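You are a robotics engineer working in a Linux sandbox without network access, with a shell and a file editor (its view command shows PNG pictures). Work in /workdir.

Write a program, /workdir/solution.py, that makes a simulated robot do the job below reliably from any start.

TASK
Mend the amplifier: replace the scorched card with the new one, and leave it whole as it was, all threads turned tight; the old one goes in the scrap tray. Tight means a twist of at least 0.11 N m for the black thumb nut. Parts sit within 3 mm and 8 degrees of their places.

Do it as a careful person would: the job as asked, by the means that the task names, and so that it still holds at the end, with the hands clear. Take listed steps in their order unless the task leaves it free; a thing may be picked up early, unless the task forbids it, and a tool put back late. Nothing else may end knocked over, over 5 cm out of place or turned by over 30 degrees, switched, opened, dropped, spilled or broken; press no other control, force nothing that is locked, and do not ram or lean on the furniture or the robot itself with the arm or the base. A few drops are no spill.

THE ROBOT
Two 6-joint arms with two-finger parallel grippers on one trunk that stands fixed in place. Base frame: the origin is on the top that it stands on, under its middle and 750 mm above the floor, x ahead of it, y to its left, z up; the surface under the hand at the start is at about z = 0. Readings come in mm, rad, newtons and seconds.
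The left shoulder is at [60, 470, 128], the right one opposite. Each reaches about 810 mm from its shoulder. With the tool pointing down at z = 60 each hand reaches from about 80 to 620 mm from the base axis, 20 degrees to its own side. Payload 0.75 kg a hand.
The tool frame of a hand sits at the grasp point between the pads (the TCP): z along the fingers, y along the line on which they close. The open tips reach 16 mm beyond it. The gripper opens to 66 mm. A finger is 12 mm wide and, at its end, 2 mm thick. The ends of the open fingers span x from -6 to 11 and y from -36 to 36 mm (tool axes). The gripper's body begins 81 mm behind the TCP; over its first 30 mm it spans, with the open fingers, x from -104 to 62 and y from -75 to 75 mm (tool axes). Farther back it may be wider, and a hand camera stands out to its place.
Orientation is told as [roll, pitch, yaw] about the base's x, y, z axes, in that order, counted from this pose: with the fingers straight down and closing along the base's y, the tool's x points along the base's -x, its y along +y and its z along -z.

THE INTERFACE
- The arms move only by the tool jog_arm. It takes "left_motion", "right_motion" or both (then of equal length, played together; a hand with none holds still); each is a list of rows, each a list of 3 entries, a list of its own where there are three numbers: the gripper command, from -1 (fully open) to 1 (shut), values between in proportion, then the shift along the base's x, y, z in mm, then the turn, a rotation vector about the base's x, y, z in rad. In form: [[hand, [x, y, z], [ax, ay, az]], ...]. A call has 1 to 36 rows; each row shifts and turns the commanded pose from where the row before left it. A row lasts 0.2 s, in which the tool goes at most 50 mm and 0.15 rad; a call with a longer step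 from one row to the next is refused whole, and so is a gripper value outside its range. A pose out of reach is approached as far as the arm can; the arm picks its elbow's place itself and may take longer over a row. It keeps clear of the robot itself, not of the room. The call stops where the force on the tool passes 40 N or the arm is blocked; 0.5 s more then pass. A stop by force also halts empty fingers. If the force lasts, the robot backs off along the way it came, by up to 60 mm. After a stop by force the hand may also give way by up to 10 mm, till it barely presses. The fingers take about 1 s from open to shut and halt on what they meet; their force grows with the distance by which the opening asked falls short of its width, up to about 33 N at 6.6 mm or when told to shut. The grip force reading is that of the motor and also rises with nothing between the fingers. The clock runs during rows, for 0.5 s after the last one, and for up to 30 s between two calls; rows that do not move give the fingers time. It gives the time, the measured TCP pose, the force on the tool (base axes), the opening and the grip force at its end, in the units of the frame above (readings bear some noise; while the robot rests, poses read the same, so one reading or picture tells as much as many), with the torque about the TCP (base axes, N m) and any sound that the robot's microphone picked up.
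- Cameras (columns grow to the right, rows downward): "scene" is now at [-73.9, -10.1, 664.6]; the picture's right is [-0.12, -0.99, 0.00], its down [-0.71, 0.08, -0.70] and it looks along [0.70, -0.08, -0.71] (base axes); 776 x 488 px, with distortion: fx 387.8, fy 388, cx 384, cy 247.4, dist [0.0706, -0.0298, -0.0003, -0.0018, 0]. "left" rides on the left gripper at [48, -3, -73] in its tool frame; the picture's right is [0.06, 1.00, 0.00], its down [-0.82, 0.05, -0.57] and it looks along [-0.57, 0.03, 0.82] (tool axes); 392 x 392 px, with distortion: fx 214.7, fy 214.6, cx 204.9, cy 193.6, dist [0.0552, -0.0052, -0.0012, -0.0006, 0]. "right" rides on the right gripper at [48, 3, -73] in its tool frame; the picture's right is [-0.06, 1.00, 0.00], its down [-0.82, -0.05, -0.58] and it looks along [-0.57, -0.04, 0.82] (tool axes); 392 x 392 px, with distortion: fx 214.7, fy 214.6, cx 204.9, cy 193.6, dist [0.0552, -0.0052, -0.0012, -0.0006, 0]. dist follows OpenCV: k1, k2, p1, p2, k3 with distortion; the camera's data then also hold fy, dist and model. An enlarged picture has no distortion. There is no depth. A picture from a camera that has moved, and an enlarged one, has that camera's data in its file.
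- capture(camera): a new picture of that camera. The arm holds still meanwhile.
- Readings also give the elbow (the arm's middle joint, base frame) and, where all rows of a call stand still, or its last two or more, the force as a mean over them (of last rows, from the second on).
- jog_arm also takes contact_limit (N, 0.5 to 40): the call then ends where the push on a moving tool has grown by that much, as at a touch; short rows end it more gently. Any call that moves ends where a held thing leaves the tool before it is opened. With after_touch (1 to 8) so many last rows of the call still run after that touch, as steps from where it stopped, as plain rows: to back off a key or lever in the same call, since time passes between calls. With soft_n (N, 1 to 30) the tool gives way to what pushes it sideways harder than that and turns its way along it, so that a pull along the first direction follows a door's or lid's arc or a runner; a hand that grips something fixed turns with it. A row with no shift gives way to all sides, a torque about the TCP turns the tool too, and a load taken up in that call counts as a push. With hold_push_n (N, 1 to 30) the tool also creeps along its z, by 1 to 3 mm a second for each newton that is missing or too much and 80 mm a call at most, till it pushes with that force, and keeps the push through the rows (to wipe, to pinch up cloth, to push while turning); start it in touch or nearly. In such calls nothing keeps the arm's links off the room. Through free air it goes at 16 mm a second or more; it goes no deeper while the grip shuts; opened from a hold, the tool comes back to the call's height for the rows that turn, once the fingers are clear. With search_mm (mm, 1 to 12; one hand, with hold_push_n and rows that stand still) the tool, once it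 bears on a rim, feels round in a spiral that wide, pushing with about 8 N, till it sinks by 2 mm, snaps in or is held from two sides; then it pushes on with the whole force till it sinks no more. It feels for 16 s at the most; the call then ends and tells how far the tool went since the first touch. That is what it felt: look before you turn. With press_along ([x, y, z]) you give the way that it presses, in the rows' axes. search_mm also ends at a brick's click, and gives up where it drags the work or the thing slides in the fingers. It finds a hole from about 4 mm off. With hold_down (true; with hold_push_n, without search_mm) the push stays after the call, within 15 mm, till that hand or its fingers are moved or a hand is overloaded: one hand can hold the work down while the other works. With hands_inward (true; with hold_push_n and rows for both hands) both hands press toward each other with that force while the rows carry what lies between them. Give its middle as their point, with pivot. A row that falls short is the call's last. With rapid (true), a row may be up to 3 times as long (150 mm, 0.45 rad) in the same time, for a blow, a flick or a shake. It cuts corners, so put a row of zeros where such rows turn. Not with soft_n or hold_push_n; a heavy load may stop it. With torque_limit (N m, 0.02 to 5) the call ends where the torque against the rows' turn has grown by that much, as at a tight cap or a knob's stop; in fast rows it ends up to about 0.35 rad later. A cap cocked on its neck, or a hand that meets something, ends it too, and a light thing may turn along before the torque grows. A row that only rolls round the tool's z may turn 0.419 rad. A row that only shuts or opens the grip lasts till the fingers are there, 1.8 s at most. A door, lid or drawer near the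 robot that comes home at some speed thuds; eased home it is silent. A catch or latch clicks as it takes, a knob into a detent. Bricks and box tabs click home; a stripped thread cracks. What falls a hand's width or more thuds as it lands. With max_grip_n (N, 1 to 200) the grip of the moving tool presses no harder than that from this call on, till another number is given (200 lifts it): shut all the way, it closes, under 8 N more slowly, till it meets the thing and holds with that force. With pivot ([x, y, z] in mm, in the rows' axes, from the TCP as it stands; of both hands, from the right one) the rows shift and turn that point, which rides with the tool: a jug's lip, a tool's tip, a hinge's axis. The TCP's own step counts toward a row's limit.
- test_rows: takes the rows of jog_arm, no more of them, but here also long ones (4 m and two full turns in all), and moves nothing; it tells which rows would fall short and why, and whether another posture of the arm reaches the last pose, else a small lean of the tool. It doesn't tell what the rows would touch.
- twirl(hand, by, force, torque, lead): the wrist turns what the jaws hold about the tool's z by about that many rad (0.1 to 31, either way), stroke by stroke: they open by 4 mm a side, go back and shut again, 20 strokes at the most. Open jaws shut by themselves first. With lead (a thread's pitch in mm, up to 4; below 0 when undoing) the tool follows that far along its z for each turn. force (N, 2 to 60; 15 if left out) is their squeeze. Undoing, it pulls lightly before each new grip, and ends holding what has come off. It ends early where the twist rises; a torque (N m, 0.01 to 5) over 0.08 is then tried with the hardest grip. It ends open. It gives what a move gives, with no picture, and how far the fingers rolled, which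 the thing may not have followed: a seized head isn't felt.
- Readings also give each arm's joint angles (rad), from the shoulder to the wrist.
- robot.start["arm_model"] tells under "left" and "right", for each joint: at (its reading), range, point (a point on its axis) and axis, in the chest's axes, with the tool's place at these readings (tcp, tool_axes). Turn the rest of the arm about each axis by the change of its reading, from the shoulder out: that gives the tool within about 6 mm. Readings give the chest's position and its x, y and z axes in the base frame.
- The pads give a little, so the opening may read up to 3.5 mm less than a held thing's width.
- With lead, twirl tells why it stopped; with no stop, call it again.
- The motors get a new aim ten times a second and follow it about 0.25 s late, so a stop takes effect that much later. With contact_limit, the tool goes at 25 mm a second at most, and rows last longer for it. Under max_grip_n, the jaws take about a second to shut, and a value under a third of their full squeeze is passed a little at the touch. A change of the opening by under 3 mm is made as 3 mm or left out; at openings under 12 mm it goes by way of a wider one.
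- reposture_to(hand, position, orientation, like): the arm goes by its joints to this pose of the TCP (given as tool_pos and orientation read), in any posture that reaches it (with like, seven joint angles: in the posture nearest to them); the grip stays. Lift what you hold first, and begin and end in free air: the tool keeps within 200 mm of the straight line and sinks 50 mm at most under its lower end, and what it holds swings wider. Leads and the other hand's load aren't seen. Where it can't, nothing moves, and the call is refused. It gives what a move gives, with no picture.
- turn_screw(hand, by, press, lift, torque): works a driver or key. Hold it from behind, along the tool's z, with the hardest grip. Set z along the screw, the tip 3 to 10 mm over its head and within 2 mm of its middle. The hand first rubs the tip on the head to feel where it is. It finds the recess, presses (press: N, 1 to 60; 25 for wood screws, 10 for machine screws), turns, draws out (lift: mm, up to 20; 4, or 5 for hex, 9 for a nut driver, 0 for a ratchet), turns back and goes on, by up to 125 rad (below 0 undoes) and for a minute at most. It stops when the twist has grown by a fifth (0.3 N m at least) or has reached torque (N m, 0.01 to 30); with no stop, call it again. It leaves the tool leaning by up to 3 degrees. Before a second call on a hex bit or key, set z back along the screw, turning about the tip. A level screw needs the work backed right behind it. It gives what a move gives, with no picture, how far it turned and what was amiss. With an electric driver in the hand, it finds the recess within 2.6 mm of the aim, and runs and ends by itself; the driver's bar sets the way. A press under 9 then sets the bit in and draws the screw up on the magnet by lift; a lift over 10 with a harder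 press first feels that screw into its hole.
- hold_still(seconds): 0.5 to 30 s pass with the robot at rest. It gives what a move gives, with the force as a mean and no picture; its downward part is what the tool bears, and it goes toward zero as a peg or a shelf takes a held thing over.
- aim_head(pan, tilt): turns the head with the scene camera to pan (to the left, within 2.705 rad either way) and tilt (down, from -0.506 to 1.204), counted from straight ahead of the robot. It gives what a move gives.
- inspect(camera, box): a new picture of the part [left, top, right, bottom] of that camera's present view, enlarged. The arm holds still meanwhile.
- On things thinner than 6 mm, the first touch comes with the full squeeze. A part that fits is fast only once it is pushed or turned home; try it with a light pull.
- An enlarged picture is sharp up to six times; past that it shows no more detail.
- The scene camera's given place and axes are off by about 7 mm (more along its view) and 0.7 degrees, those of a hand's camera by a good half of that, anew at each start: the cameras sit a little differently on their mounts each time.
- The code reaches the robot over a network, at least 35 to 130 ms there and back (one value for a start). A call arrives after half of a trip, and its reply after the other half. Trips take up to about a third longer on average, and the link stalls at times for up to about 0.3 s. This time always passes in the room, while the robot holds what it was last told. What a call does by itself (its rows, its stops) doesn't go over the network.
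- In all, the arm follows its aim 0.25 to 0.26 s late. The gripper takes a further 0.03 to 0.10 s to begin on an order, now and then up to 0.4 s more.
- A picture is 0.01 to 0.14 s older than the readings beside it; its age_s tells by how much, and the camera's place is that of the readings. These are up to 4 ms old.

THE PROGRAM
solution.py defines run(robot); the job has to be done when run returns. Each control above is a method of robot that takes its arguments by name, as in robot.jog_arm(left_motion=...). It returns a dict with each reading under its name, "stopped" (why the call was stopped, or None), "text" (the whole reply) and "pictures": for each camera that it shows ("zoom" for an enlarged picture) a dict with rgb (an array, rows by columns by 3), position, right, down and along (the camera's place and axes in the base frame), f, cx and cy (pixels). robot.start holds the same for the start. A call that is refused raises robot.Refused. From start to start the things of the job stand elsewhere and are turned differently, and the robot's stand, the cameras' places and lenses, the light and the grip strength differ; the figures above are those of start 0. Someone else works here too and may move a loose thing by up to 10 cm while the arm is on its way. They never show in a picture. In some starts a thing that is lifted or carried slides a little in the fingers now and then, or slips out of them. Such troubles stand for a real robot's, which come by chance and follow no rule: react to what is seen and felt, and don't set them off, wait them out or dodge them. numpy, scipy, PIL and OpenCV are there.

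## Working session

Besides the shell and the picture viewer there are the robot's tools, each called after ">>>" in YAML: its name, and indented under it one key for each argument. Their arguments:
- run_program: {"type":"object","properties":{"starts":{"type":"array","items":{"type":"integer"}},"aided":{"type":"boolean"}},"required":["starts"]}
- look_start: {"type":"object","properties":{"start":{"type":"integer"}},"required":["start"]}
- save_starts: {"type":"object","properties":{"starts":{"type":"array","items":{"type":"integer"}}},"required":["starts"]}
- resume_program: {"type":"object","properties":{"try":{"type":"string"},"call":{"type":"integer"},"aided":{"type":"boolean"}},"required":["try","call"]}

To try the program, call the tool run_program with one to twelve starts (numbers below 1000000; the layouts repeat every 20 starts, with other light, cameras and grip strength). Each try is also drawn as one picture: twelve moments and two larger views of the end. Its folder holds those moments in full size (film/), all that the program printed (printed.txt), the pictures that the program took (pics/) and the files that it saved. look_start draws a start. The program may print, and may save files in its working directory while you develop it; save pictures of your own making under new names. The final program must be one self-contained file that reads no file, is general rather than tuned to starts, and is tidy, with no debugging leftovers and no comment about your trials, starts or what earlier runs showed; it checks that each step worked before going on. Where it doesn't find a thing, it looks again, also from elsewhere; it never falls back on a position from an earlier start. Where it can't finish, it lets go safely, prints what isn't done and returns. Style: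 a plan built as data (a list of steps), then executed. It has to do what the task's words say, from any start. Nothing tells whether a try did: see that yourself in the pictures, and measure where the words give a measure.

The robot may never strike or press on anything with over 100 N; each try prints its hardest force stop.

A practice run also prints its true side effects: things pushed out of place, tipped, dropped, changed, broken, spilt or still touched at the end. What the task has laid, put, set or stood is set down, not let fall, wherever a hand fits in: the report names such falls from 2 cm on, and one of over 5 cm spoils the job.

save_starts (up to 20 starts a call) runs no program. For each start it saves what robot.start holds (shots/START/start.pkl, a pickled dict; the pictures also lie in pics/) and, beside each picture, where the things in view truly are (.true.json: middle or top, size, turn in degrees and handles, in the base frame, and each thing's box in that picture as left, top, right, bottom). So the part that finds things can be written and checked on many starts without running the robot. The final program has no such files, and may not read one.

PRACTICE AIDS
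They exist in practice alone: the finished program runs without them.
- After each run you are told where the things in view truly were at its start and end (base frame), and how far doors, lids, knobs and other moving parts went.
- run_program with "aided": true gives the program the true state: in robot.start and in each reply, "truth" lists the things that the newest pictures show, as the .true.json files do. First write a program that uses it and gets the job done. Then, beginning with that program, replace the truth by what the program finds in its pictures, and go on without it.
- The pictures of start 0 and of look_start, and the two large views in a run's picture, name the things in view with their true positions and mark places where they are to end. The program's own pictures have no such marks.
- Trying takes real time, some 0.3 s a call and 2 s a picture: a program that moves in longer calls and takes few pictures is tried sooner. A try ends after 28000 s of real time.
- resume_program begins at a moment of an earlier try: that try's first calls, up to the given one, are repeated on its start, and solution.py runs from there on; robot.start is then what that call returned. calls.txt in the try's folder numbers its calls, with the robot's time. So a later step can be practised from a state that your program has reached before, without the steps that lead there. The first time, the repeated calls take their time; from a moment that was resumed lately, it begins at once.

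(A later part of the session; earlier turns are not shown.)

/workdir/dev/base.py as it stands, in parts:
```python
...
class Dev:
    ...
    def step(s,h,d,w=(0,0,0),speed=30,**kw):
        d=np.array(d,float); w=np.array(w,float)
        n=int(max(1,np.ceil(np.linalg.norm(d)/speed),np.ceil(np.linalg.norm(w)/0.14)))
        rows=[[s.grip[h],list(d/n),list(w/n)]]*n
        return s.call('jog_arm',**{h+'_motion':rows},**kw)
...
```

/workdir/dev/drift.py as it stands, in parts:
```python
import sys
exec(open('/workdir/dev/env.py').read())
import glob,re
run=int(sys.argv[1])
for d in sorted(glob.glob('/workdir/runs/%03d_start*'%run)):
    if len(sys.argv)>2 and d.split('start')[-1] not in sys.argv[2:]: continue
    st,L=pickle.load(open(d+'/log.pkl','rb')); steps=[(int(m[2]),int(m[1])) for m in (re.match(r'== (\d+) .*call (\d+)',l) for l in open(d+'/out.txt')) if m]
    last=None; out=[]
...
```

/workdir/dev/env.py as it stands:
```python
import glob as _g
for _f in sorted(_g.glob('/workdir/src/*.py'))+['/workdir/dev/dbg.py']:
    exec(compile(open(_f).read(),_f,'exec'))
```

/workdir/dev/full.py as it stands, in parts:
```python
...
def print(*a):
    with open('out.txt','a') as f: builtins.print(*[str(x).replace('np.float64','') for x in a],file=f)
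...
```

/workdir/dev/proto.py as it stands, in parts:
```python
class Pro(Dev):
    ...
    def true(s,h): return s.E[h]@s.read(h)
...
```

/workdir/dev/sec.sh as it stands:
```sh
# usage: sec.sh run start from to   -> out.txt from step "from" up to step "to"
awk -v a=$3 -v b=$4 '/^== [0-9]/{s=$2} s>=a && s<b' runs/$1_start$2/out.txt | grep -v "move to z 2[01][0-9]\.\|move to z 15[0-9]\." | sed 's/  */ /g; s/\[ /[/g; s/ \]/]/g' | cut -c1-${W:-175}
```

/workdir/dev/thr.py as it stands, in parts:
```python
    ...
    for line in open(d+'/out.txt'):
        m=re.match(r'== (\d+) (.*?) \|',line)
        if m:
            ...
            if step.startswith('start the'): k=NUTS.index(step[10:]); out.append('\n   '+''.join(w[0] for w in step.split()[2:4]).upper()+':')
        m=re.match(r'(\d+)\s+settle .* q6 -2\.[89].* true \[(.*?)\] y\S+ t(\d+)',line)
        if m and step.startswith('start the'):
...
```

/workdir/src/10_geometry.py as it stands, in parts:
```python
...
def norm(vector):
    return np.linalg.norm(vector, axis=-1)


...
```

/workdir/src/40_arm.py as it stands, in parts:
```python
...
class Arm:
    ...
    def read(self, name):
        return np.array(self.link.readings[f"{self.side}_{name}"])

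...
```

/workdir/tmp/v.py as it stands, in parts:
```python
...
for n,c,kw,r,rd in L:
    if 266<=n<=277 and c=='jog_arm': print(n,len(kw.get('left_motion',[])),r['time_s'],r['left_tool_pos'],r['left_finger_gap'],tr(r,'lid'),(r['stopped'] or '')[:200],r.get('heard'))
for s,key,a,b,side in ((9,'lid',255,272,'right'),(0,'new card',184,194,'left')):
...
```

```bash
cd /workdir; f(){ bash dev/sec.sh $1 $2 $3 $4 | grep -E "settle.*q6 -2|move to z|Trouble|STOPPED" | sed -E 's/ gap [0-9.]+//; s/est \[[^]]*\] //' | head -$5 | cut -c1-125; echo; }; f 024 1 18 19 20; f 024 0 24 25 14;  f 024 4 24 25 13; f 023 5 20 21 1
```

```text
300 move to z 49.7 l [232.3 103.6 49.7] q6 -1.17 F [1.1 0.5 -5.7] true [226. 99. 38.] y-36 t1
310 settle 0.7 l [291. 156.1 94.4] q6 -2.91 F [-0.2 1.8 -1.] true [283. 152. 83.] y75 t1
311 move to z 86.4 l [292.1 155.8 88.7] q6 -2.91 F [0.1 0.2 8.7] true [284. 152. 78.] y73 t0
313 move to z 92.7 l [293.4 156.1 89.9] q6 2.91 F [-1.3 3.1 -14.2] true [284. 151. 79.] y96 t1
314 move to z 94.7 l [293.5 155.9 90.7] q6 2.91 F [-0.8 1.5 -16.2] true [284. 151. 80.] y96 t1
324 settle 1.4 l [293.6 155.8 93.9] q6 -2.91 F [4.1 -6.9 -10.6] true [285. 152. 82.] y67 t1
325 move to z 86.4 l [292.1 156.9 89.3] q6 -2.91 F [-0.6 0.4 10.5] true [284. 153. 78.] y66 t0
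327 move to z 93.2 l [293. 157. 92.6] q6 2.92 F [6.6 -8.3 -17.3] true [284. 153. 81.] y93 t1
330 settle 1.4 l [289.2 155.3 94.] q6 -2.92 F [2.9 -3.1 -12.6] true [281. 151. 81.] y67 t1
331 move to z 86.4 l [287.2 155.5 90.5] q6 -2.92 F [-0.3 -0.7 12.3] true [279. 152. 78.] y66 t0
333 move to z 94.4 l [287.1 157.6 94.2] q6 2.92 F [3.6 -5.7 -20.] true [278. 153. 81.] y92 t1
343 settle 2.0 l [291.3 158.5 94.4] q6 -2.89 F [3.4 -5.8 -10.] true [283. 155. 80.] y66 t1
344 move to z 86.4 l [290.5 159. 92.] q6 -2.90 F [-3.1 7.3 10.5] true [282. 155. 78.] y65 t0
346 move to z 95.4 l [292.7 158.1 95.9] q6 2.90 F [3.2 -4.5 -20.4] true [283. 154. 82.] y92 t2
349 settle 0.8 l [291.2 153.6 93.8] q6 -2.91 F [0.1 0.4 -6.1] true [283. 150. 78.] y66 t0
350 move to z 86.4 l [290.8 153.4 93.1] q6 -2.91 F [-2.5 1.7 14.1] true [283. 150. 78.] y65 t0
352 move to z 96.8 l [292.7 153.2 95.8] q6 2.91 F [3.1 -3.6 -19.1] true [284. 148. 81.] y91 t1
Trouble while trying to start the front left nut: the front left nut doesn't take the thread
358 STOPPED stopped in row 7 (left hand): the held thing left the tool; the comman
Trouble while trying to start the front left nut: stopped in row 7 (left hand): the held thing left the tool; the commanded p

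517 move to z 53.4 r [239.8 -62.7 57.5] q6 1.13 F [-0.1 -1.1 -5.7] true [226. -61. 43.] y-153 t3
531 settle 0.9 r [399.7 -61.6 95.9] q6 -2.91 F [-6.2 -7.2 -4.6] true [384. -56. 83.] y62 t1
532 move to z 87.5 r [401.1 -61.1 90.6] q6 -2.91 F [7.9 8.8 5.] true [386. -55. 78.] y51 t0
534 move to z 94.9 r [400.2 -61.3 90.7] q6 2.91 F [-8.2 -9.7 -12.5] true [386. -55. 78.] y79 t0
535 move to z 96.9 r [399. -59.9 94.8] q6 2.91 F [-9.1 -8.9 -13.7] true [385. -54. 82.] y79 t2
539 settle 1.8 r [401.9 -61.3 94.7] q6 -2.91 F [-9.8 -11.6 -1.5] true [387. -55. 81.] y53 t1
540 move to z 87.5 r [402.7 -60.5 94.7] q6 -2.92 F [7.3 9.1 7.7] true [388. -54. 81.] y53 t1
542 move to z 99.6 r [405.3 -61.6 98.4] q6 2.91 F [-1.6 -0.3 -5.4] true [391. -55. 85.] y79 t2
546 settle 1.8 r [397.3 -61.7 94.8] q6 -2.90 F [-5.4 -5.9 -2.] true [383. -55. 81.] y52 t1
547 move to z 87.5 r [398.9 -61.6 93.6] q6 -2.90 F [1.6 1. 10.5] true [384. -55. 80.] y52 t1
549 move to z 95.3 r [397.4 -61.8 92.4] q6 2.92 F [-5.6 -7.2 -8.7] true [383. -57. 79.] y79 t1
550 move to z 97.3 r [396.6 -62. 93.4] q6 2.92 F [-6.8 -7.5 -14.2] true [382. -57. 80.] y79 t1
554 settle 1.6 r [399.7 -59.8 96.1] q6 -2.90 F [-0.6 -1.7 -1.8] true [385. -54. 82.] y53 t1
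555 move to z 87.5 r [400.3 -58.8 94.7] q6 -2.91 F [6.7 7.6 9.] true [385. -53. 81.] y53 t1

459 move to z 50.0 r [246.4 -66.1 51.6] q6 1.13 F [-0.5 0.2 -5.] true [223. -69. 40.] y-132 t1
475 settle 2.7 r [403.9 -59.3 94.8] q6 -2.91 F [6.2 9.4 3.6] true [379. -62. 81.] y82 t1
476 move to z 85.8 r [404. -58.9 94.7] q6 -2.90 F [3.4 2.6 16.3] true [379. -61. 81.] y82 t0
478 move to z 95.1 r [403.9 -59.4 90.3] q6 2.92 F [-4.6 -5.8 -13.2] true [380. -61. 78.] y107 t0
479 move to z 97.1 r [402.1 -58.8 94.8] q6 2.92 F [-3.3 -4.4 -11.5] true [378. -61. 82.] y108 t1
486 settle 1.2 r [406. -59.2 94.4] q6 -2.91 F [-7.5 -7.4 0.7] true [382. -61. 81.] y82 t1
487 move to z 85.8 r [407.6 -57.8 93.] q6 -2.92 F [2.4 4.9 12.] true [383. -60. 80.] y82 t6
489 move to z 92.2 r [401.4 -51.3 92.8] q6 2.91 F [-0.2 -0.1 -5.3] true [377. -54. 81.] y110 t15
497 settle 1.5 r [401.7 -59.3 94.5] q6 -2.91 F [-1.6 -1.8 -2.2] true [377. -62. 82.] y84 t16
498 move to z 85.8 r [402.5 -57.7 94.3] q6 -2.91 F [1.5 3.2 15.] true [378. -60. 82.] y84 t16
500 move to z 91.7 r [399.8 -48.3 93.2] q6 2.91 F [0.2 -0.5 -5.9] true [376. -51. 81.] y111 t14
504 settle 1.1 r [404.4 -57.3 93.8] q6 -2.93 F [2.9 4.3 -0.4] true [380. -60. 82.] y85 t15
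505 move to z 85.8 r [405.8 -56.1 93.2] q6 -2.92 F [3.9 5. 11.2] true [381. -58. 81.] y84 t15

369 move to z 50.9 l [212.7 94. 51.1] q6 -1.15 F [-0.7 -0.8 -6.1] true [224. 111. 38.] y-43 t0
```

```bash
cd /workdir; cat > dev/thr2.py <<'E'
import sys
exec(open('/workdir/dev/env.py').read())
import glob,re
for run in map(int,sys.argv[1:]):
  for d in sorted(glob.glob('/workdir/runs/%03d_start*'%run)):
    st,L=pickle.load(open(d+'/log.pkl','rb')); by={x[0]:x for x in L}; step=''; out=[]; first=False
    for line in open(d+'/out.txt'):
        m=re.match(r'== (\d+) (.*?) \|',line)
        if m: step=m[2]; first=step.startswith('start the'); armed=False
        if first and re.match(r'(\d+)\s+settle .* q6 -2\.[89].* true',line): armed=True; continue
        m=re.match(r'(\d+)\s+move to z \S+ (\w) .* F \[(.*?)\] est \[(.*?)\] true \[(.*?)\]',line)
        if m and first and armed:
            n=int(m[1]); side={'l':'left','r':'right'}[m[2]]; est=np.array(m[4].split(),float); true=np.array(m[5].split(),float); first=False
            r1=by[n+1][3]; dz=r1[side+'_tool_pos'][2]-by[n][3][side+'_tool_pos'][2]
            T=min([t for t in r1['truth'] if 'nut' in t['name']],key=lambda t:norm(np.array(t['centre'])-true))
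            out.append('%s est%.1f true%d F%.0f > %.1f true%d |'%(''.join(w[0] for w in step.split()[2:4]).upper(),est[2]-66,true[2]-73,float(m[3].split()[2]),est[2]-66+dz,T['centre'][2]-73))
    if out: print(d.split('/')[-1][2:].replace('_start','/'),' '.join(out))
E
python3 dev/thr2.py 23 24
```

```text
3/12 FL est3.7 true5 F10 > 2.5 true4 |
3/2 FL est6.4 true8 F13 > 6.2 true8 |
3/3 FL est6.2 true7 F9 > 3.2 true4 | RL est4.7 true5 F6 > 3.7 true4 | FR est6.8 true8 F2 > 3.7 true5 | RR est4.7 true5 F11 > 3.8 true4 |
3/5 FL est5.8 true7 F9 > 2.6 true4 | RL est7.8 true7 F8 > 6.6 true6 | FR est4.3 true5 F10 > 3.3 true4 | RR est4.7 true5 F5 > 4.3 true4 |
4/0 FL est3.8 true5 F10 > 2.5 true4 | RL est8.3 true8 F13 > 4.1 true4 | FR est3.6 true5 F2 > 2.8 true4 | RR est4.6 true5 F5 > 3.9 true4 |
4/1 FL est3.8 true5 F9 > 2.7 true4 |
4/10 FL est5.4 true5 F14 > 3.7 true4 | RL est8.5 true8 F11 > 3.8 true4 | FR est4.0 true5 F5 > 3.1 true4 | RR est7.8 true8 F11 > 3.6 true4 |
4/11 FL est6.7 true8 F12 > 3.2 true5 | RL est4.9 true5 F11 > 3.8 true4 | FR est8.2 true8 F15 > 4.0 true4 | RR est7.7 true8 F9 > 5.0 true4 |
4/14 FL est7.9 true8 F15 > 1.2 true4 | RL est8.0 true8 F10 > 4.3 true4 | FR est8.3 true8 F11 > 6.5 true7 |
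4/15 FL est7.5 true8 F13 > 2.9 true5 | RL est7.8 true8 F13 > 3.3 true4 | FR est7.9 true8 F14 > 4.2 true5 | RR est7.6 true8 F14 > 3.5 true4 |
4/4 FL est4.8 true5 F12 > 3.8 true4 | RL est8.5 true5 F10 > 7.3 true4 | FR est7.2 true8 F7 > 3.4 true4 | RR est10.4 true8 F16 > 5.8 true4 |
4/7 FL est6.8 true8 F12 > 3.4 true5 | RL est5.2 true5 F7 > 3.7 true4 | FR est7.5 true8 F9 > 3.7 true4 | RR est8.3 true8 F12 > 4.3 true4 |
4/8 FL est3.1 true5 F9 > 1.8 true4 | RL est4.6 true5 F6 > 3.7 true4 | FR est4.4 true5 F5 > 3.6 true4 | RR est4.8 true5 F9 > 3.9 true4 |
4/9 FL est6.5 true7 F6 > 2.4 true4 | RL est4.4 true5 F4 > 3.7 true4 | FR est4.5 true5 F10 > 3.8 true4 | RR est8.7 true8 F12 > 4.4 true4 |
```

```bash
cd /workdir; for d in runs/02[34]_start*; do echo -n "$(basename $d | sed 's/_start/\//'): "; awk '/^== [0-9]/{s=$2} (s==1||s==3||s==5||s==7) && /move to z/' $d/out.txt | sed -E 's/.*move to z ([0-9.]+) . \[ *[-0-9.]+ +[-0-9.]+ +([-0-9.]+) *\].* F \[ *[-0-9.]+ +[-0-9.]+ +([-0-9.]+) *\].*/\1 \2 \3/' | awk '{printf "%.0f/%.0f ", $1-$2, $3}'; echo; done; bash dev/sec.sh 024 4 20 21 | head -14 | cut -c1-150; bash dev/sec.sh 024 2 7 8 | head -8 | cut -c1-150;  bash dev/sec.sh 024 8 26 27 | head -4
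```

```text
023/0: 3/-5 3/-5 3/-6 -1/-6 -1/-5 2/-5 2/-6 2/-4 -2/-5 
023/12: -3/-6 -4/-5 -2/-6 -2/-6 -2/-6 -2/-4 -1/-4 -2/-3 
023/15: 1/-5 1/-6 -2/-5 -1/-5 0/-5 -0/-6 2/-3 1/-5 
023/16: -2/-5 -2/-6 -2/-6 -2/-5 1/-5 1/-6 2/-5 -0/-5 
023/2: 1/-5 1/-5 -0/-2 2/-6 0/-1 3/-5 1/-3 2/-3 
023/3: -2/-2 0/-5 -0/-6 -0/-5 1/-4 2/-6 -1/-1 2/-6 
023/5: -1/-6 -1/-5 1/-6 1/-6 -2/-6 -1/-5 0/-3 -1/-4 
023/9: 2/-4 3/-5 -2/-3 2/-1 0/-6 2/-6 0/-6 0/-6 
024/0: 1/-6 0/-5 1/-5 1/-6 2/-5 1/-5 1/-0 -2/-6 
024/1: 0/-6 1/-6 -0/-5 -0/-6 0/-5 1/-6 2/-4 4/-5 
024/10: 2/-6 3/-6 -0/-5 1/-6 -1/-5 -1/-6 2/-5 -1/-6 
024/11: 2/-5 2/-5 -1/-5 -1/-5 0/-6 1/-5 2/-4 -1/-5 
024/14: -2/-6 -1/-5 0/-5 0/-5 2/-5 2/-6 -1/-1 5/-4 
024/15: 1/-5 1/-5 2/-6 1/-5 -1/-4 0/-4 1/-4 -1/-5 
024/2: -0/-5 1/-5 -1/-5 -0/-5 1/-6 0/-5 -1/-6 -0/0 1/-5 2/-4 0/-5 -1/1 0/-5 -0/-0 -0/-5 -1/-2 -1/-4 -0/-0 -1/-5 -0/-3 0/-5 0/-4 -0/-4 -0/-2 -0/-5 -0/0 
024/4: 0/-5 0/-6 1/-5 0/-5 2/-4 2/-6 2/-2 1/-6 
024/6: -1/-5 -0/-5 0/-5 1/-5 -3/-6 -2/-4 2/-5 -1/-4 
024/7: -0/-5 -1/-5 0/-5 1/-5 1/-5 0/-5 -0/-3 -2/-4 
024/8: 0/-7 1/-6 1/-3 2/-6 2/-6 2/-5 0/-1 0/-6 
024/9: 2/-6 3/-6 2/-1 -1/-3 3/-5 3/-6 3/-5 3/-6 0/-4 2/-6 
== 20 start the rear left nut | call 342 t 704 real 2699
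345 recognise dark 38/0.81 38/0.81 7/0.58 14/0.30 5/0.46 [(array([240.1, 108.6, 7.1]), 0)] near [241.9 107.9 6.6]
347 pick_up:rear left nut 35 0.72 [1.8 -0.7 -0.5 0. 0. 0.]
349 pick_up:rear left nut 34 0.72 [0.4 -0.2 0.2 0. 0. 0.]
350 settle 0.6 l [242.4 107.5 26.3] q6 -1.14 gap 36.4 F [0.8 -1.1 4.2]
351 grip l [241.9 107.5 26.1] q6 -1.14 gap 20.4 F [-2.6 3. 0.2] est [242.3 107.8 6.7] true [224. 108. 12.] y-45 t1
352 move to z 52.1 l [242.9 105.3 54.3] q6 -1.15 gap 20.4 F [-0.7 0.9 -5.5] est [243.4 105.4 34.9] true [226. 105. 40.] y-45 t2
353 gauge:rear left nut 26 0.72 [0.4 -0.2 0.1 -0. 0. 0.]
355 fix 98 0.91 [-0.5 -1.3 1.2 0. 1.2 -0.4]
357 fix 61 0.95 [0.3 -0.3 0.2 -0.1 -0.1 0.1]
358 gauge:rear left nut 28 0.77 [-0. -0. -0. 0. 0. 0.]
361 settle 1.5 l [404.3 102.1 94.5] q6 -2.91 gap 20.4 F [4.2 -5.8 -3.4] est [403.7 103. 75.2] true [384. 103. 78.] y72 t0
362 move to z 86.8 l [404.4 102.2 93.8] q6 -2.90 gap 20.4 F [0.7 -0.8 10.] est [403.8 103.1 74.5] true [384. 103. 78.] y71 t0
364 move to z 97.6 l [403.4 103.4 94.2] q6 2.92 gap 20.4 F [-5.1 6. -12.6] est [402.4 103.9 74.9] true [382. 103. 78.] y98 t0
== 7 undo the rear right nut | call 90 t 248 real 967
Trouble while trying to undo the rear right nut: a place is out of reach
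97 move to z 70.2 r [222.4 43.4 69.5] q6 1.24 gap 36.4 F [1. 1.5 -5.1]
101 relocate 394 0.95 [-2.9 2.4 -0.1 0. 0.2 1.]
Trouble while trying to undo the rear right nut: a place is out of reach
111 relocate 394 0.95 [0.2 -0. 0. 0. 0.2 -0.]
Trouble while trying to undo the rear right nut: a place is out of reach
121 relocate 394 0.95 [0.2 -0. -0.1 0. 0.1 -0.]
== 26 stand clear and look the amplifier over | call 536 t 1099 real 4343
538 relocate 179 0.33 [-20.7 -0.1 2. -2.5 -0.4 -0.7]
Trouble while trying to stand clear and look the amplifier over: the amplifier doesn't look whole
547 relocate 174 0.32 [-21.2 -0. 1.2 -1.6 -0.8 -1.]
```

```bash
cd /workdir && wc -l src/* && cat src/00_head* src/10_geometry* src/20_vision*
```

```text
   11 src/00_head.py
   88 src/10_geometry.py
  254 src/20_vision.py
  118 src/30_shapes.py
   66 src/35_finding.py
  338 src/40_arm.py
   79 src/50_parts.py
  553 src/60_job.py
   52 src/70_plan.py
 1559 total
"""Replaces the scorched card of the bench amplifier. Units are mm, rad, N and N m."""

import itertools
from dataclasses import dataclass
from functools import cached_property
from typing import NamedTuple

import cv2
import numpy as np
from scipy.spatial.transform import Rotation

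# ------------------------------------------------------------------ geometry

inv = np.linalg.inv
X, Y, Z = np.eye(3)
FINGERS_DOWN = np.diag([-1.0, 1.0, -1.0])


def turn(vector):
    """Rotation matrix of a rotation vector."""
    return cv2.Rodrigues(np.asarray(vector, float))[0]


def turn_of(matrix):
    """Rotation vector of a rotation matrix or pose."""
    return Rotation.from_matrix(matrix[:3, :3]).as_rotvec()


def frame(position=(0, 0, 0), axes=None):
    pose = np.eye(4)
    pose[:3, 3] = position
    if axes is not None:
        pose[:3, :3] = axes
    return pose


def flat(x, y, z, yaw=0.0):
    return frame((x, y, z), turn(Z * yaw))


def shifted(pose, shift):
    return frame(pose[:3, 3] + shift, pose[:3, :3])


def at_height(pose, z):
    return shifted(pose, Z * (z - pose[2, 3]))


def backed(tool, way):
    """The tool pose drawn back along its fingers."""
    return tool @ frame((0, 0, -way))


def spin(vector):
    return frame(axes=turn(vector))


def carry(pose, points):
    return np.asarray(points, float) @ pose[:3, :3].T + pose[:3, 3]


def yaw_of(pose):
    return np.arctan2(pose[1, 0] - pose[0, 1], pose[0, 0] + pose[1, 1])


def lean_of(pose):
    return np.arccos(np.clip(pose[2, 2], -1, 1))


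def wrap(angle, period=2 * np.pi):
    return (angle + period / 2) % period - period / 2


def norm(vector):
    return np.linalg.norm(vector, axis=-1)


def pointing_down(position, yaw=0.0, pitch=0.0):
    """Tool pose with the fingers down, turned by yaw and leant about their closing line."""
    return frame(position, turn(Z * yaw) @ turn(Y * pitch) @ FINGERS_DOWN)


def heading(tool):
    """The yaw of pointing_down() that is nearest to a tool pose."""
    return yaw_of(tool[:3, :3] @ FINGERS_DOWN)


def nudged(pose, twist, pivot=(0, 0, 0)):
    """The pose shifted and turned in its own axes, about a point of its own."""
    axes = turn(twist[3:])
    return pose @ frame(twist[:3] + pivot - axes @ pivot, axes)


def difference(pose, other, pivot=(0, 0, 0)):
    """The twist by which nudged() makes the other pose of this one."""
    step = inv(pose) @ other
    return np.r_[carry(step, pivot) - pivot, turn_of(step)]


# -------------------------------------------------------------------- vision

TONES = {"light": (1 / 3, 1 / 3, 1 / 3), "dark": (-1 / 3, -1 / 3, -1 / 3), "blue": (-1, 0, 1),
         "yellow": (0.5, 0.5, -1), "green": (-1, 1.3, -0.6), "red": (1, -1.5, 0.5),
         "either": (1 / 3, 1 / 3, 1 / 3)}     # for edges that may be lighter on either side


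def sample(image, pixels):
    pixels = pixels.astype(np.float32)
    return cv2.remap(image, pixels[..., 0], pixels[..., 1], cv2.INTER_LINEAR,
                     borderMode=cv2.BORDER_REPLICATE)


class View:
    """A picture with its lens, and the parts of it that the fingers hide."""

    def __init__(self, picture):
        self.rgb = picture["rgb"].astype(np.float32)
        self.focal = np.array([picture["f"], picture.get("fy", picture["f"])])
        self.centre = np.array([picture["cx"], picture["cy"]])
        self.dist = np.array(picture.get("dist", np.zeros(5)), float)
        axes = np.stack([picture["right"], picture["down"], picture["along"]], 1)
        self.pose = frame(picture["position"], Rotation.from_matrix(axes).as_matrix())
        self.hidden = np.ones(self.rgb.shape[:2], np.float32)
        self.hidden[3:-3, 3:-3] = 0
        self.solids = []
        self.layers = {}

    def project(self, points):
        """Pixels of points that are given in the camera's frame."""
        depth = np.maximum(points[..., 2], 1.0)
        x, y = points[..., 0] / depth, points[..., 1] / depth
        k1, k2, p1, p2, k3 = self.dist
        r = np.minimum(x * x + y * y, 1.9)
        gain = 1 + r * (k1 + r * (k2 + r * k3))
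        bent = np.stack([x * gain + 2 * p1 * x * y + p2 * (r + 2 * x * x),
                         y * gain + p1 * (r + 2 * y * y) + 2 * p2 * x * y], -1)
        return np.clip(bent * self.focal + self.centre, -9000, 9000)

    def box_around(self, point, radius):
        """The part of the picture that shows a ball, given in the camera's frame."""
        size = np.array(self.rgb.shape[1::-1])
        half = np.clip(radius * self.focal[0] / max(point[2], 1), 35, size.min() / 2)
        middle = np.clip(self.project(point), half, size - half)
        return [*(middle - half), *(middle + half)]

    def hide(self, outline, margin):
        """Masks a polygon that is given in the camera's frame."""
        pixels = np.round(self.project(outline)).astype(np.int32)
        cv2.fillPoly(self.hidden, [pixels], 1)
        cv2.polylines(self.hidden, [pixels], True, 1, 2 * margin + 1)

    def tone(self, name, blur):
        if (name, blur) not in self.layers:
            mixed = self.rgb @ np.float32(TONES[name])
            self.layers[name, blur] = cv2.GaussianBlur(mixed, (0, 0), blur)
        return self.layers[name, blur]

    def slopes(self, name, blur):
        """Gradient of a tone, relative to the brightness around it."""
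        if (name, blur, "slopes") not in self.layers:
            scale = (1 - self.hidden) * blur / 8 / (self.tone("light", 2 * blur) + 30)
            self.layers[name, blur, "slopes"] = np.dstack(
                [cv2.Sobel(self.tone(name, blur), cv2.CV_32F, *way) * scale
                 for way in ((1, 0), (0, 1))])
        return self.layers[name, blur, "slopes"]


class Shape:
    """The edges that a thing shows and the boxes with which it hides others."""

    def __init__(self):
        self.rows, self.boxes = [], []

    def line(self, a, b, side, tone, facing=(0, 0, 0), step=3.0, trim=0.8):
        """An edge from a to b; the tone is stronger toward side; seen only from facing."""
        a, b = np.array(a, float), np.array(b, float)
        length = norm(b - a)
        count = max(1, round(length / step))
        for s in np.linspace(trim, length - trim, count) if count > 1 else [length / 2]:
            self.rows.append(([*(a + (b - a) * s / length), *((b - a) / length), *side, *facing],
                              tone))
        return self

    def outline(self, corners, top, tone, sign=1, bottom=None, **spacing):
        """A level anticlockwise polygon; with a bottom, the silhouette of that prism."""
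        for a, b in zip(corners, np.roll(corners, -1, 0)):
            out = np.array([b[1] - a[1], a[0] - b[0], 0]) / norm(np.subtract(b, a))
            if bottom is None:
                self.line((*a, top), (*b, top), -sign * out, tone, Z, **spacing)
            else:
                self.line((*a, top), (*b, top), -sign * out, tone, -out, **spacing)
                self.line((*a, bottom), (*b, bottom), -sign * out, tone, out, **spacing)
        return self

    def solid(self, low, high):
        self.boxes.append((np.array(low, float), np.array(high, float)))
        return self

    def plus(self, other, pose=np.eye(4)):
        """A new shape: this one and another at a pose that keeps the axes parallel."""
        both = Shape()
        both.rows = self.rows + [
            ([*carry(pose, row[:3]), *(np.reshape(row[3:], (3, 3)) @ pose[:3, :3].T).ravel()], tone)
            for row, tone in other.rows]
        ends = [carry(pose, box) for box in other.boxes]
        both.boxes = self.boxes + [(e.min(0), e.max(0)) for e in ends]
        return both

    @cached_property
    def arrays(self):
        table = np.array([row for row, _ in self.rows])
        return (*np.split(table, 4, 1), np.array([tone for _, tone in self.rows]))


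def oblong(x, y, half_x, half_y):
    return [(x - half_x, y - half_y), (x + half_x, y - half_y),
            (x + half_x, y + half_y), (x - half_x, y + half_y)]


def circle(x, y, radius, count=24):
    angles = np.arange(count) * 2 * np.pi / count
    return np.c_[x + radius * np.cos(angles), y + radius * np.sin(angles)] * 1.0


def blocked(eye, points, boxes):
    """Which points a box hides from the eye."""
    ray = eye - points
    ray = np.where(abs(ray) < 1e-6, 1e-6, ray)
    hit = np.zeros(len(points), bool)
    for low, high in boxes:
        a, b = (low - points) / ray, (high - points) / ray
        enter = np.maximum(np.minimum(a, b).max(1), 0)
        leave = np.minimum(np.maximum(a, b).min(1), 1)
        hit |= (leave - enter) * norm(ray) > 0.7
    return hit


def seen_edges(view, shape, pose):
    """Edge points that face the camera, with their tones, pixels and normals in the picture."""
    points, along, side, facing, tones = shape.arrays
    eye = inv(pose)[:3, 3]
    keep = (np.sum((eye - points) * facing, 1) >= 0) & (carry(pose, points)[:, 2] > 25)
    keep[keep] = ~blocked(eye, points[keep], shape.boxes)
    for place, boxes in view.solids:
        theirs = inv(place)
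        keep[keep] = ~blocked(theirs[:3, 3], carry(theirs @ pose, points[keep]), boxes)
    points, along, side, tones = points[keep], along[keep], side[keep], tones[keep]
    pixels, ahead, beside = (view.project(carry(pose, points + 0.3 * d)) for d in (0, along, side))
    normals = (ahead - pixels)[:, ::-1] * [-1, 1]
    normals /= norm(normals)[:, None] + 1e-9
    normals *= np.sign(np.sum((beside - pixels) * normals, 1))[:, None]
    return points, tones, pixels, normals


def find_edges(view, shape, pose, reach):
    """For each visible edge point, the best matching edge in the picture within reach."""
    points, tones, pixels, normals = seen_edges(view, shape, pose)
    if len(points):
        clear = sample(view.hidden, pixels[:, None])[:, 0] < 0.01
        points, tones, pixels, normals = points[clear], tones[clear], pixels[clear], normals[clear]
    if not len(points):
        return points, pixels, normals, np.zeros(0)
    steps = np.arange(-reach - 1, reach + 1.01, 0.5)
    probes = pixels[:, None] + steps[:, None] * normals[:, None]
    profile = np.zeros(probes.shape[:2])
    for tone in set(tones):
        profile[tones == tone] = sample(view.tone(tone, 0.8), probes[tones == tone])
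    level = sample(view.tone("light", 3.0), pixels[:, None]) + 30
    rise = (profile[:, 4:] - profile[:, :-4]) / level * (sample(view.hidden, probes[:, 2:-2]) < 0.5)
    rise[tones == "either"] = abs(rise[tones == "either"])
    steps = steps[2:-2]
    peak = (rise[:, 1:-1] >= rise[:, :-2]) & (rise[:, 1:-1] >= rise[:, 2:])
    merit = np.sqrt(np.maximum(rise[:, 1:-1], 0)) * peak * np.exp(-(steps[1:-1] / reach) ** 2)
    at, row = merit.argmax(1) + 1, np.arange(len(points))
    a, b, c = rise[row, at - 1], rise[row, at], rise[row, at + 1]
    offset = steps[at] + 0.25 * np.clip((a - c) / np.minimum(a - 2 * b + c, -1e-6), -2, 2)
    trust = np.clip((b - 0.03) / 0.06, 0, 1) * (merit.max(1) > 0)
    return points, pixels + offset[:, None] * normals, normals, trust


class Fit(NamedTuple):
    pose: np.ndarray      # of the shape, in the camera's frame
    matched: float        # edge points that lie on an edge of the picture
    share: float          # their share of the visible ones

    @property
    def score(self):
        return self.matched * self.share


def refine(views, shape, start, expected, doubt, pivot, reaches=(6, 4, 3, 2.5)):
    """Robust least squares on the edges; doubt bounds the twist from the expected pose."""
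    pose, stiffness = start, np.diag(1 / np.square(doubt))
    for reach in reaches:
        found = [(view, *find_edges(view, shape, pose, reach * np.sqrt(view.focal[0] / 215)))
                 for view in views]
        for _ in range(3):
            matrix, vector = stiffness.copy(), -stiffness @ difference(expected, pose, pivot)
            matched = visible = 0
            for view, points, targets, normals, trust in found:
                local = carry(pose, points)
                pixels = view.project(local)
                miss = np.sum((targets - pixels) * normals, 1)
                slope = np.stack([np.sum((view.project(local + 0.01 * axis) - pixels) * normals, 1)
                                  for axis in pose[:3, :3].T], 1) * 100
                rows = np.c_[slope, np.cross(points - pivot, slope)]
                grain = np.sqrt(view.focal[0] / 215)
                weight = trust / (1 + (miss / (0.3 * reach * grain)) ** 2) ** 2
                matrix += rows.T @ (rows * weight[:, None]) / (0.7 * grain) ** 2
                vector += rows.T @ (weight * miss) / (0.7 * grain) ** 2
                matched, visible = matched + weight.sum(), visible + len(points)
            pose = nudged(pose, np.linalg.solve(matrix, vector), pivot)
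    return Fit(pose, matched, matched / max(visible, 1))


def search(view, shape, expected, spans, pivot, count=4):
    """The few best poses on a grid of shifts and turns about z around the expected one."""
    pixel = norm(carry(expected, pivot)) / view.focal[0]
    blur = float(np.clip(np.round(max(spans[:2]) / pixel / 14), 1.5, 6))
    size = np.median(norm(shape.arrays[0][:, :2] - pivot[:2])) + 1
    step = 1.3 * blur * pixel
    xs, ys, zs, yaws = (np.linspace(-span, span, 2 * round(span / pitch) + 1) * (span >= pitch / 2)
                        for span, pitch in zip(spans, (step, step, 2.5 * step, step / size)))
    shifts = np.stack(np.meshgrid(xs, ys, zs), -1).reshape(-1, 3)
    scores = np.zeros((len(yaws), len(shifts)))
    for score, yaw in zip(scores, yaws):
        pose = nudged(expected, np.array([0, 0, 0, 0, 0, yaw]), pivot)
        points, tones, pixels, normals = seen_edges(view, shape, pose)
        near = np.flatnonzero(norm(pixels - view.rgb.shape[1::-1] / np.float32(2))
                              < view.rgb.shape[1] * 0.75 + max(spans[:2]) / pixel)
        near = near[::len(near) // 250 + 1]
        for tone in set(tones[near]):
            k = near[tones[near] == tone]
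            probes = view.project(carry(pose, points[k])[:, None] + shifts @ expected[:3, :3].T)
            rise = np.sum(sample(view.slopes(tone, blur), probes) * normals[k, None], -1)
            score += np.clip(abs(rise) if tone == "either" else rise, -0.03, 0.06).sum(0)
    best = []
    for _ in range(count):
        i, j = np.unravel_index(scores.argmax(), scores.shape)
        best.append(nudged(expected, np.r_[shifts[j], 0, 0, yaws[i]], pivot))
        scores[np.hypot(norm(shifts - shifts[j]), (yaws[:, None] - yaws[i]) * size) < 3 * step] = -99
    return best


def locate(views, shape, expected, doubt, pivot=(0, 0, 0), count=3):
    """The pose of a shape in the camera's frame, sought within twice the doubt."""
    pivot, doubt = np.array(pivot, float), np.array(doubt, float)
    starts = search(views[0], shape, expected, 2 * doubt[[0, 1, 2, 5]], pivot, count)
    fits = [refine(views, shape, start, expected, doubt, pivot) for start in starts]
    return max(fits, key=lambda fit: fit.score
               - np.sum((difference(expected, fit.pose, pivot) / doubt) ** 2) / 2)
```

```bash
cd /workdir && cat src/30_shapes* src/35_finding*
```

```text
# -------------------------------------------------------- what things look like

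STUDS = np.array([(-51, 81), (51, 81), (-51, -81), (51, -81)], float)


def finger_corners(gap, side):
    """Corners of a finger's silhouette in the tool frame, from its inner root to its outer."""
    y = side * (gap / 2 + 0.3)
    low, high = np.array([-2.6, y, 16]), np.array([7.7, y, 16])
    back = high + [0, side * 1.2, 0]
    return low + [-15.5, side * 3.9, -70], low, high, back, back + [8.9, side * 15.6, -40]


def finger_shape(gap):
    shape = Shape()
    for side in (-1, 1):
        root, low, high, back, ridge = finger_corners(gap, side)
        shape.line(low, high, -side * Y, "light", step=0.8)
        shape.line(back, back + 0.6 * (ridge - back), X, "light", step=1.2)
        shape.line(low, low + 0.35 * (root - low), -side * Y, "light", step=1.2)
    return shape


def nut_shape():
    """Origin in the middle of its foot."""
    shape = Shape().outline(circle(0, 0, 11.1, 36), 14, "light", -1, bottom=5)
    shape.outline(circle(0, 0, 2.95, 12), 14, "light", -1)
    for x, y in ((7.5, 7.5), (10, 4), (4, 10)):
        shape.solid((-x, -y, 5), (x, y, 14))
    return shape


def lid_shape():
    """Origin in the middle of its underside."""
    shape = Shape().outline(oblong(0, 0, 65, 95), 3, "blue", bottom=0, trim=2)
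    for x, y in itertools.product(range(-28, 29, 8), (-45, 45)):
        shape.outline(oblong(x, y, 1.5, 13), 3.1, "light", -1, step=7, trim=1.5)
    return shape.solid((-36, -8, 3), (36, 8, 26))


def case_shape():
    """The open amplifier. Origin on the table, under its middle."""
    shape = Shape().outline(oblong(0, 0, 65, 95), 63, "light", trim=3, step=4)
    shape.outline(oblong(0, 0, 62.1, 92.1), 63, "light", -1, trim=3, step=4)
    shape.outline(oblong(0, -28, 37.5, 50), 12.4, "green", trim=2)
    shape.outline(oblong(-11.95, -28, 2.75, 7.2), 12.4, "light", step=1.5)
    shape.outline(circle(0, 58, 18.25, 36), 43.7, "blue").solid((-16, 40, 5), (16, 76, 43))
    for x, y in STUDS:
        out_x, out_y = np.sign(x), np.sign(y)
        shape.line((x - 10 * out_x, y - 8, 62.4), (x - 10 * out_x, y + 8, 62.4), out_x * X, "light")
        shape.line((x - 8, y - 10 * out_y, 62.4), (x + 8, y - 10 * out_y, 62.4), out_y * Y, "light")
        shape.solid((x - 9.5, y - 9.5, 5), (x + 9.5, y + 9.5, 62))
    for y in (-74, 18):
        shape.outline(circle(0, y, 5.65, 16), 51, "light").solid((-4, y - 4, 5), (4, y + 4, 50))
    return shape


def bar_shape():
    """Origin in the middle of its underside; it is long in y."""
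    shape = Shape().solid((-6, -24, 0), (6, 24, 11.5)).solid((-6, -42, 0), (6, 42, 3.5))
    for side in (-1, 1):
        x, out = side * 6.4, side * X
        shape.line((x, -24, 11.2), (x, 24, 11.2), -out, "yellow", -out, 2)
        shape.line((x, -38, 0.5), (x, 38, 0.5), -out, "yellow", out, 2)
        shape.line((x, -39, 3.5), (x, -26, 3.5), -out, "yellow", -out, 2)
        shape.line((x, 26, 3.5), (x, 39, 3.5), -out, "yellow", -out, 2)
        shape.outline(circle(0, side * 46, 8), 4, "yellow", bottom=0)
        shape.outline(circle(0, side * 46, 3, 12), 4, "yellow", -1)
    return shape


def card_back_shape():
    """Origin under the middle of its plug; x points to its back, y along it, z up."""
    shape = Shape().solid((2.5, -14, 13.3), (8.4, 14, 37.7)).solid((1, -32, 11.5), (2, 32, 37.5))
    shape.outline(oblong(-7, 0, 2.8, 7.1), 38.3, "light", step=0.85)
    shape.line((2.5, -33, 11), (2.5, 33, 11), Z, "green", X, 2)
    shape.line((0.6, -28.5, -0.5), (0.6, 28.5, -0.5), -Z, "either", X, 1.2)
    for side in (-1, 1):
        shape.line((2.5, side * 17, 38.4), (2.5, side * 33, 38.4), -Z, "green", X, 2)
        shape.line((2.5, side * 33.2, 11), (2.5, side * 33.2, 38), -side * Y, "green", X, 2)
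        shape.line((2.8, side * 30.1, 1.5), (2.8, side * 30.1, 10), side * Y, "either", X, 1.2)
    for y in range(-15, 16, 5):
        for side, end in ((-1, 13), (1, 38)):
            shape.line((9, y + side, 13), (9, y + side, 38), -side * Y, "light", X, 4, 2)
            shape.line((9, y - 0.5, end), (9, y + 0.5, end), -side * Z, "light", X)
    return shape


def card_body():
    return Shape().solid((1, -33, 0), (3, 33, 37.7)).solid((-9, -16, 13), (9, 16, 37.7))


def card_top_shape():
    """The new card, upright and seen from above."""
    shape = card_body().outline(oblong(-7, 0, 2.1, 7.1), 38.3, "light", step=1.5)
    shape.line((0.95, -33, 38), (0.95, 33, 38), X, "green", Z, 2.5)
    shape.line((3, -33, 38), (3, 33, 38), -X, "green", Z, 2.5)
    for side in (-1, 1):
        shape.line((1.4, side * 33, 38), (2.6, side * 33, 38), -side * Y, "green", Z, 0.5, 0.2)
        shape.line((-8.3, side * 21, 28.5), (-8.3, side * 29, 28.5), X, "blue", Z, 1.5)
        for y in (-25.1, 25.1):
            rim = y + side * 4.5
            shape.line((-7, rim, 27.5), (0, rim, 27.5), -side * Y, "blue", Z, 1.5)
        for y in range(-15, 16, 5):
            for x in (4, -8.5) if abs(y) >= 10 else (4,):
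                shape.line((x, y + side, 38), (x + 4.5, y + side, 38), -side * Y, "light", Z, 1.5)
    for y in range(-15, 15, 5):
        shape.line((-3.1, y + 2, 38), (-3.1, y + 3, 38), X, "light", Z)
    return shape


LYING = frame((25.5, 0, 9), np.c_[Z, Y, -X])   # the card on its face, its heat sink over the origin
NUT, LID, CASE, BAR = nut_shape(), lid_shape(), case_shape(), bar_shape()
CARD_BODY, CARD_TOP = card_body(), card_top_shape()
LYING_CARD = Shape().plus(card_back_shape(), LYING)
SCRAP_TRAY = Shape().outline(oblong(0, 0, 50, 65), 22, "red", trim=8)


# ------------------------------------------------------------------- finding

class Look(NamedTuple):
    """How a thing that stands level is found: first as a blob, then by its edges."""
    shape: Shape
    tone: str             # of the blob, or "striped"
    blob: tuple           # its middle, in the shape's frame
    size: float           # its radius
    play: float           # how far off that middle the blob may seem to be
    swing: float          # the turn either way that covers all the ways the thing can stand
    least: float          # edge points that have to match
    tilt: float = 0.03    # by how much a fit may tilt it
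    twins: tuple = ()     # turns about its z under which it looks much the same


def grid(pose, half_x, half_y, cell):
    """Points that cover an oblong in the xy plane of a pose."""
    xs, ys = np.meshgrid(np.arange(-half_x, half_x, cell), np.arange(-half_y, half_y, cell))
    return carry(pose, np.dstack([xs, ys, 0 * xs]))


def blobs(view, look, centre, radius, count):
    """The few places within radius of a point, at its height, that are most like the blob."""
    cell = look.size / 10
    points = grid(frame(centre), radius + 3 * look.size, radius + 3 * look.size, cell)
    pixels = view.project(carry(inv(view.pose), points))
    shown = sample(view.hidden, pixels) < 0.5

    def smooth(image, sigma):
        return (cv2.GaussianBlur(image * shown, (0, 0), sigma)
                / (cv2.GaussianBlur(shown.astype(np.float32), (0, 0), sigma) + 1e-3))

    plan = sample(view.tone("light" if look.tone == "striped" else look.tone, 0.5), pixels)
    if look.tone == "striped":
        plan = abs(smooth(plan, 0.6) - smooth(plan, 1.5))
    level = smooth(sample(view.tone("light", 0.5), pixels), 18) + 30
    merit = cv2.GaussianBlur((plan - smooth(plan, 18)) / level * shown, (0, 0), 6)
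    peaks = (merit >= cv2.dilate(merit, np.ones((21, 21)))) & (merit > 0.004)
    peaks &= norm(points - centre) < radius
    return points[peaks][np.argsort(-merit[peaks])[:count]]


def is_good(fit, look):
    return fit.share > (0.45 if look.twins else 0.5) and fit.matched > look.least


def recognise(view, look, near, radius, count=3, up=2.5):
    """Poses of the thing within radius of a pose at which it might stand, the likeliest first."""
    blob, doubt, fits = np.array(look.blob, float), (5, 5, up, look.tilt, look.tilt, 0.1), []
    for place in [carry(near, blob), *blobs(view, look, carry(near, blob), radius, count)]:
        expected = inv(view.pose) @ shifted(near, place - carry(near, blob))
        starts = search(view, look.shape, expected, (look.play, look.play, 0, look.swing), blob, 3)
        starts += [starts[0] @ spin(Z * angle) for angle in look.twins]
        fits.append(max((refine([view], look.shape, start, start, doubt, blob) for start in starts),
                        key=lambda fit: fit.score))
    fits.sort(key=lambda fit: -fit.score)
    return [view.pose @ fit.pose for fit in fits if is_good(fit, look)]


def is_plain(view, pose, half_x, half_y):
    """Whether nothing lies on an oblong patch of the table."""
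    pixels = view.project(carry(inv(view.pose), grid(pose, half_x, half_y, 2)))
    slope = norm(sample(view.slopes("light", 1.2), pixels))
    return sample(view.hidden, pixels).max() < 0.5 and np.percentile(slope, 98) < 0.045
```

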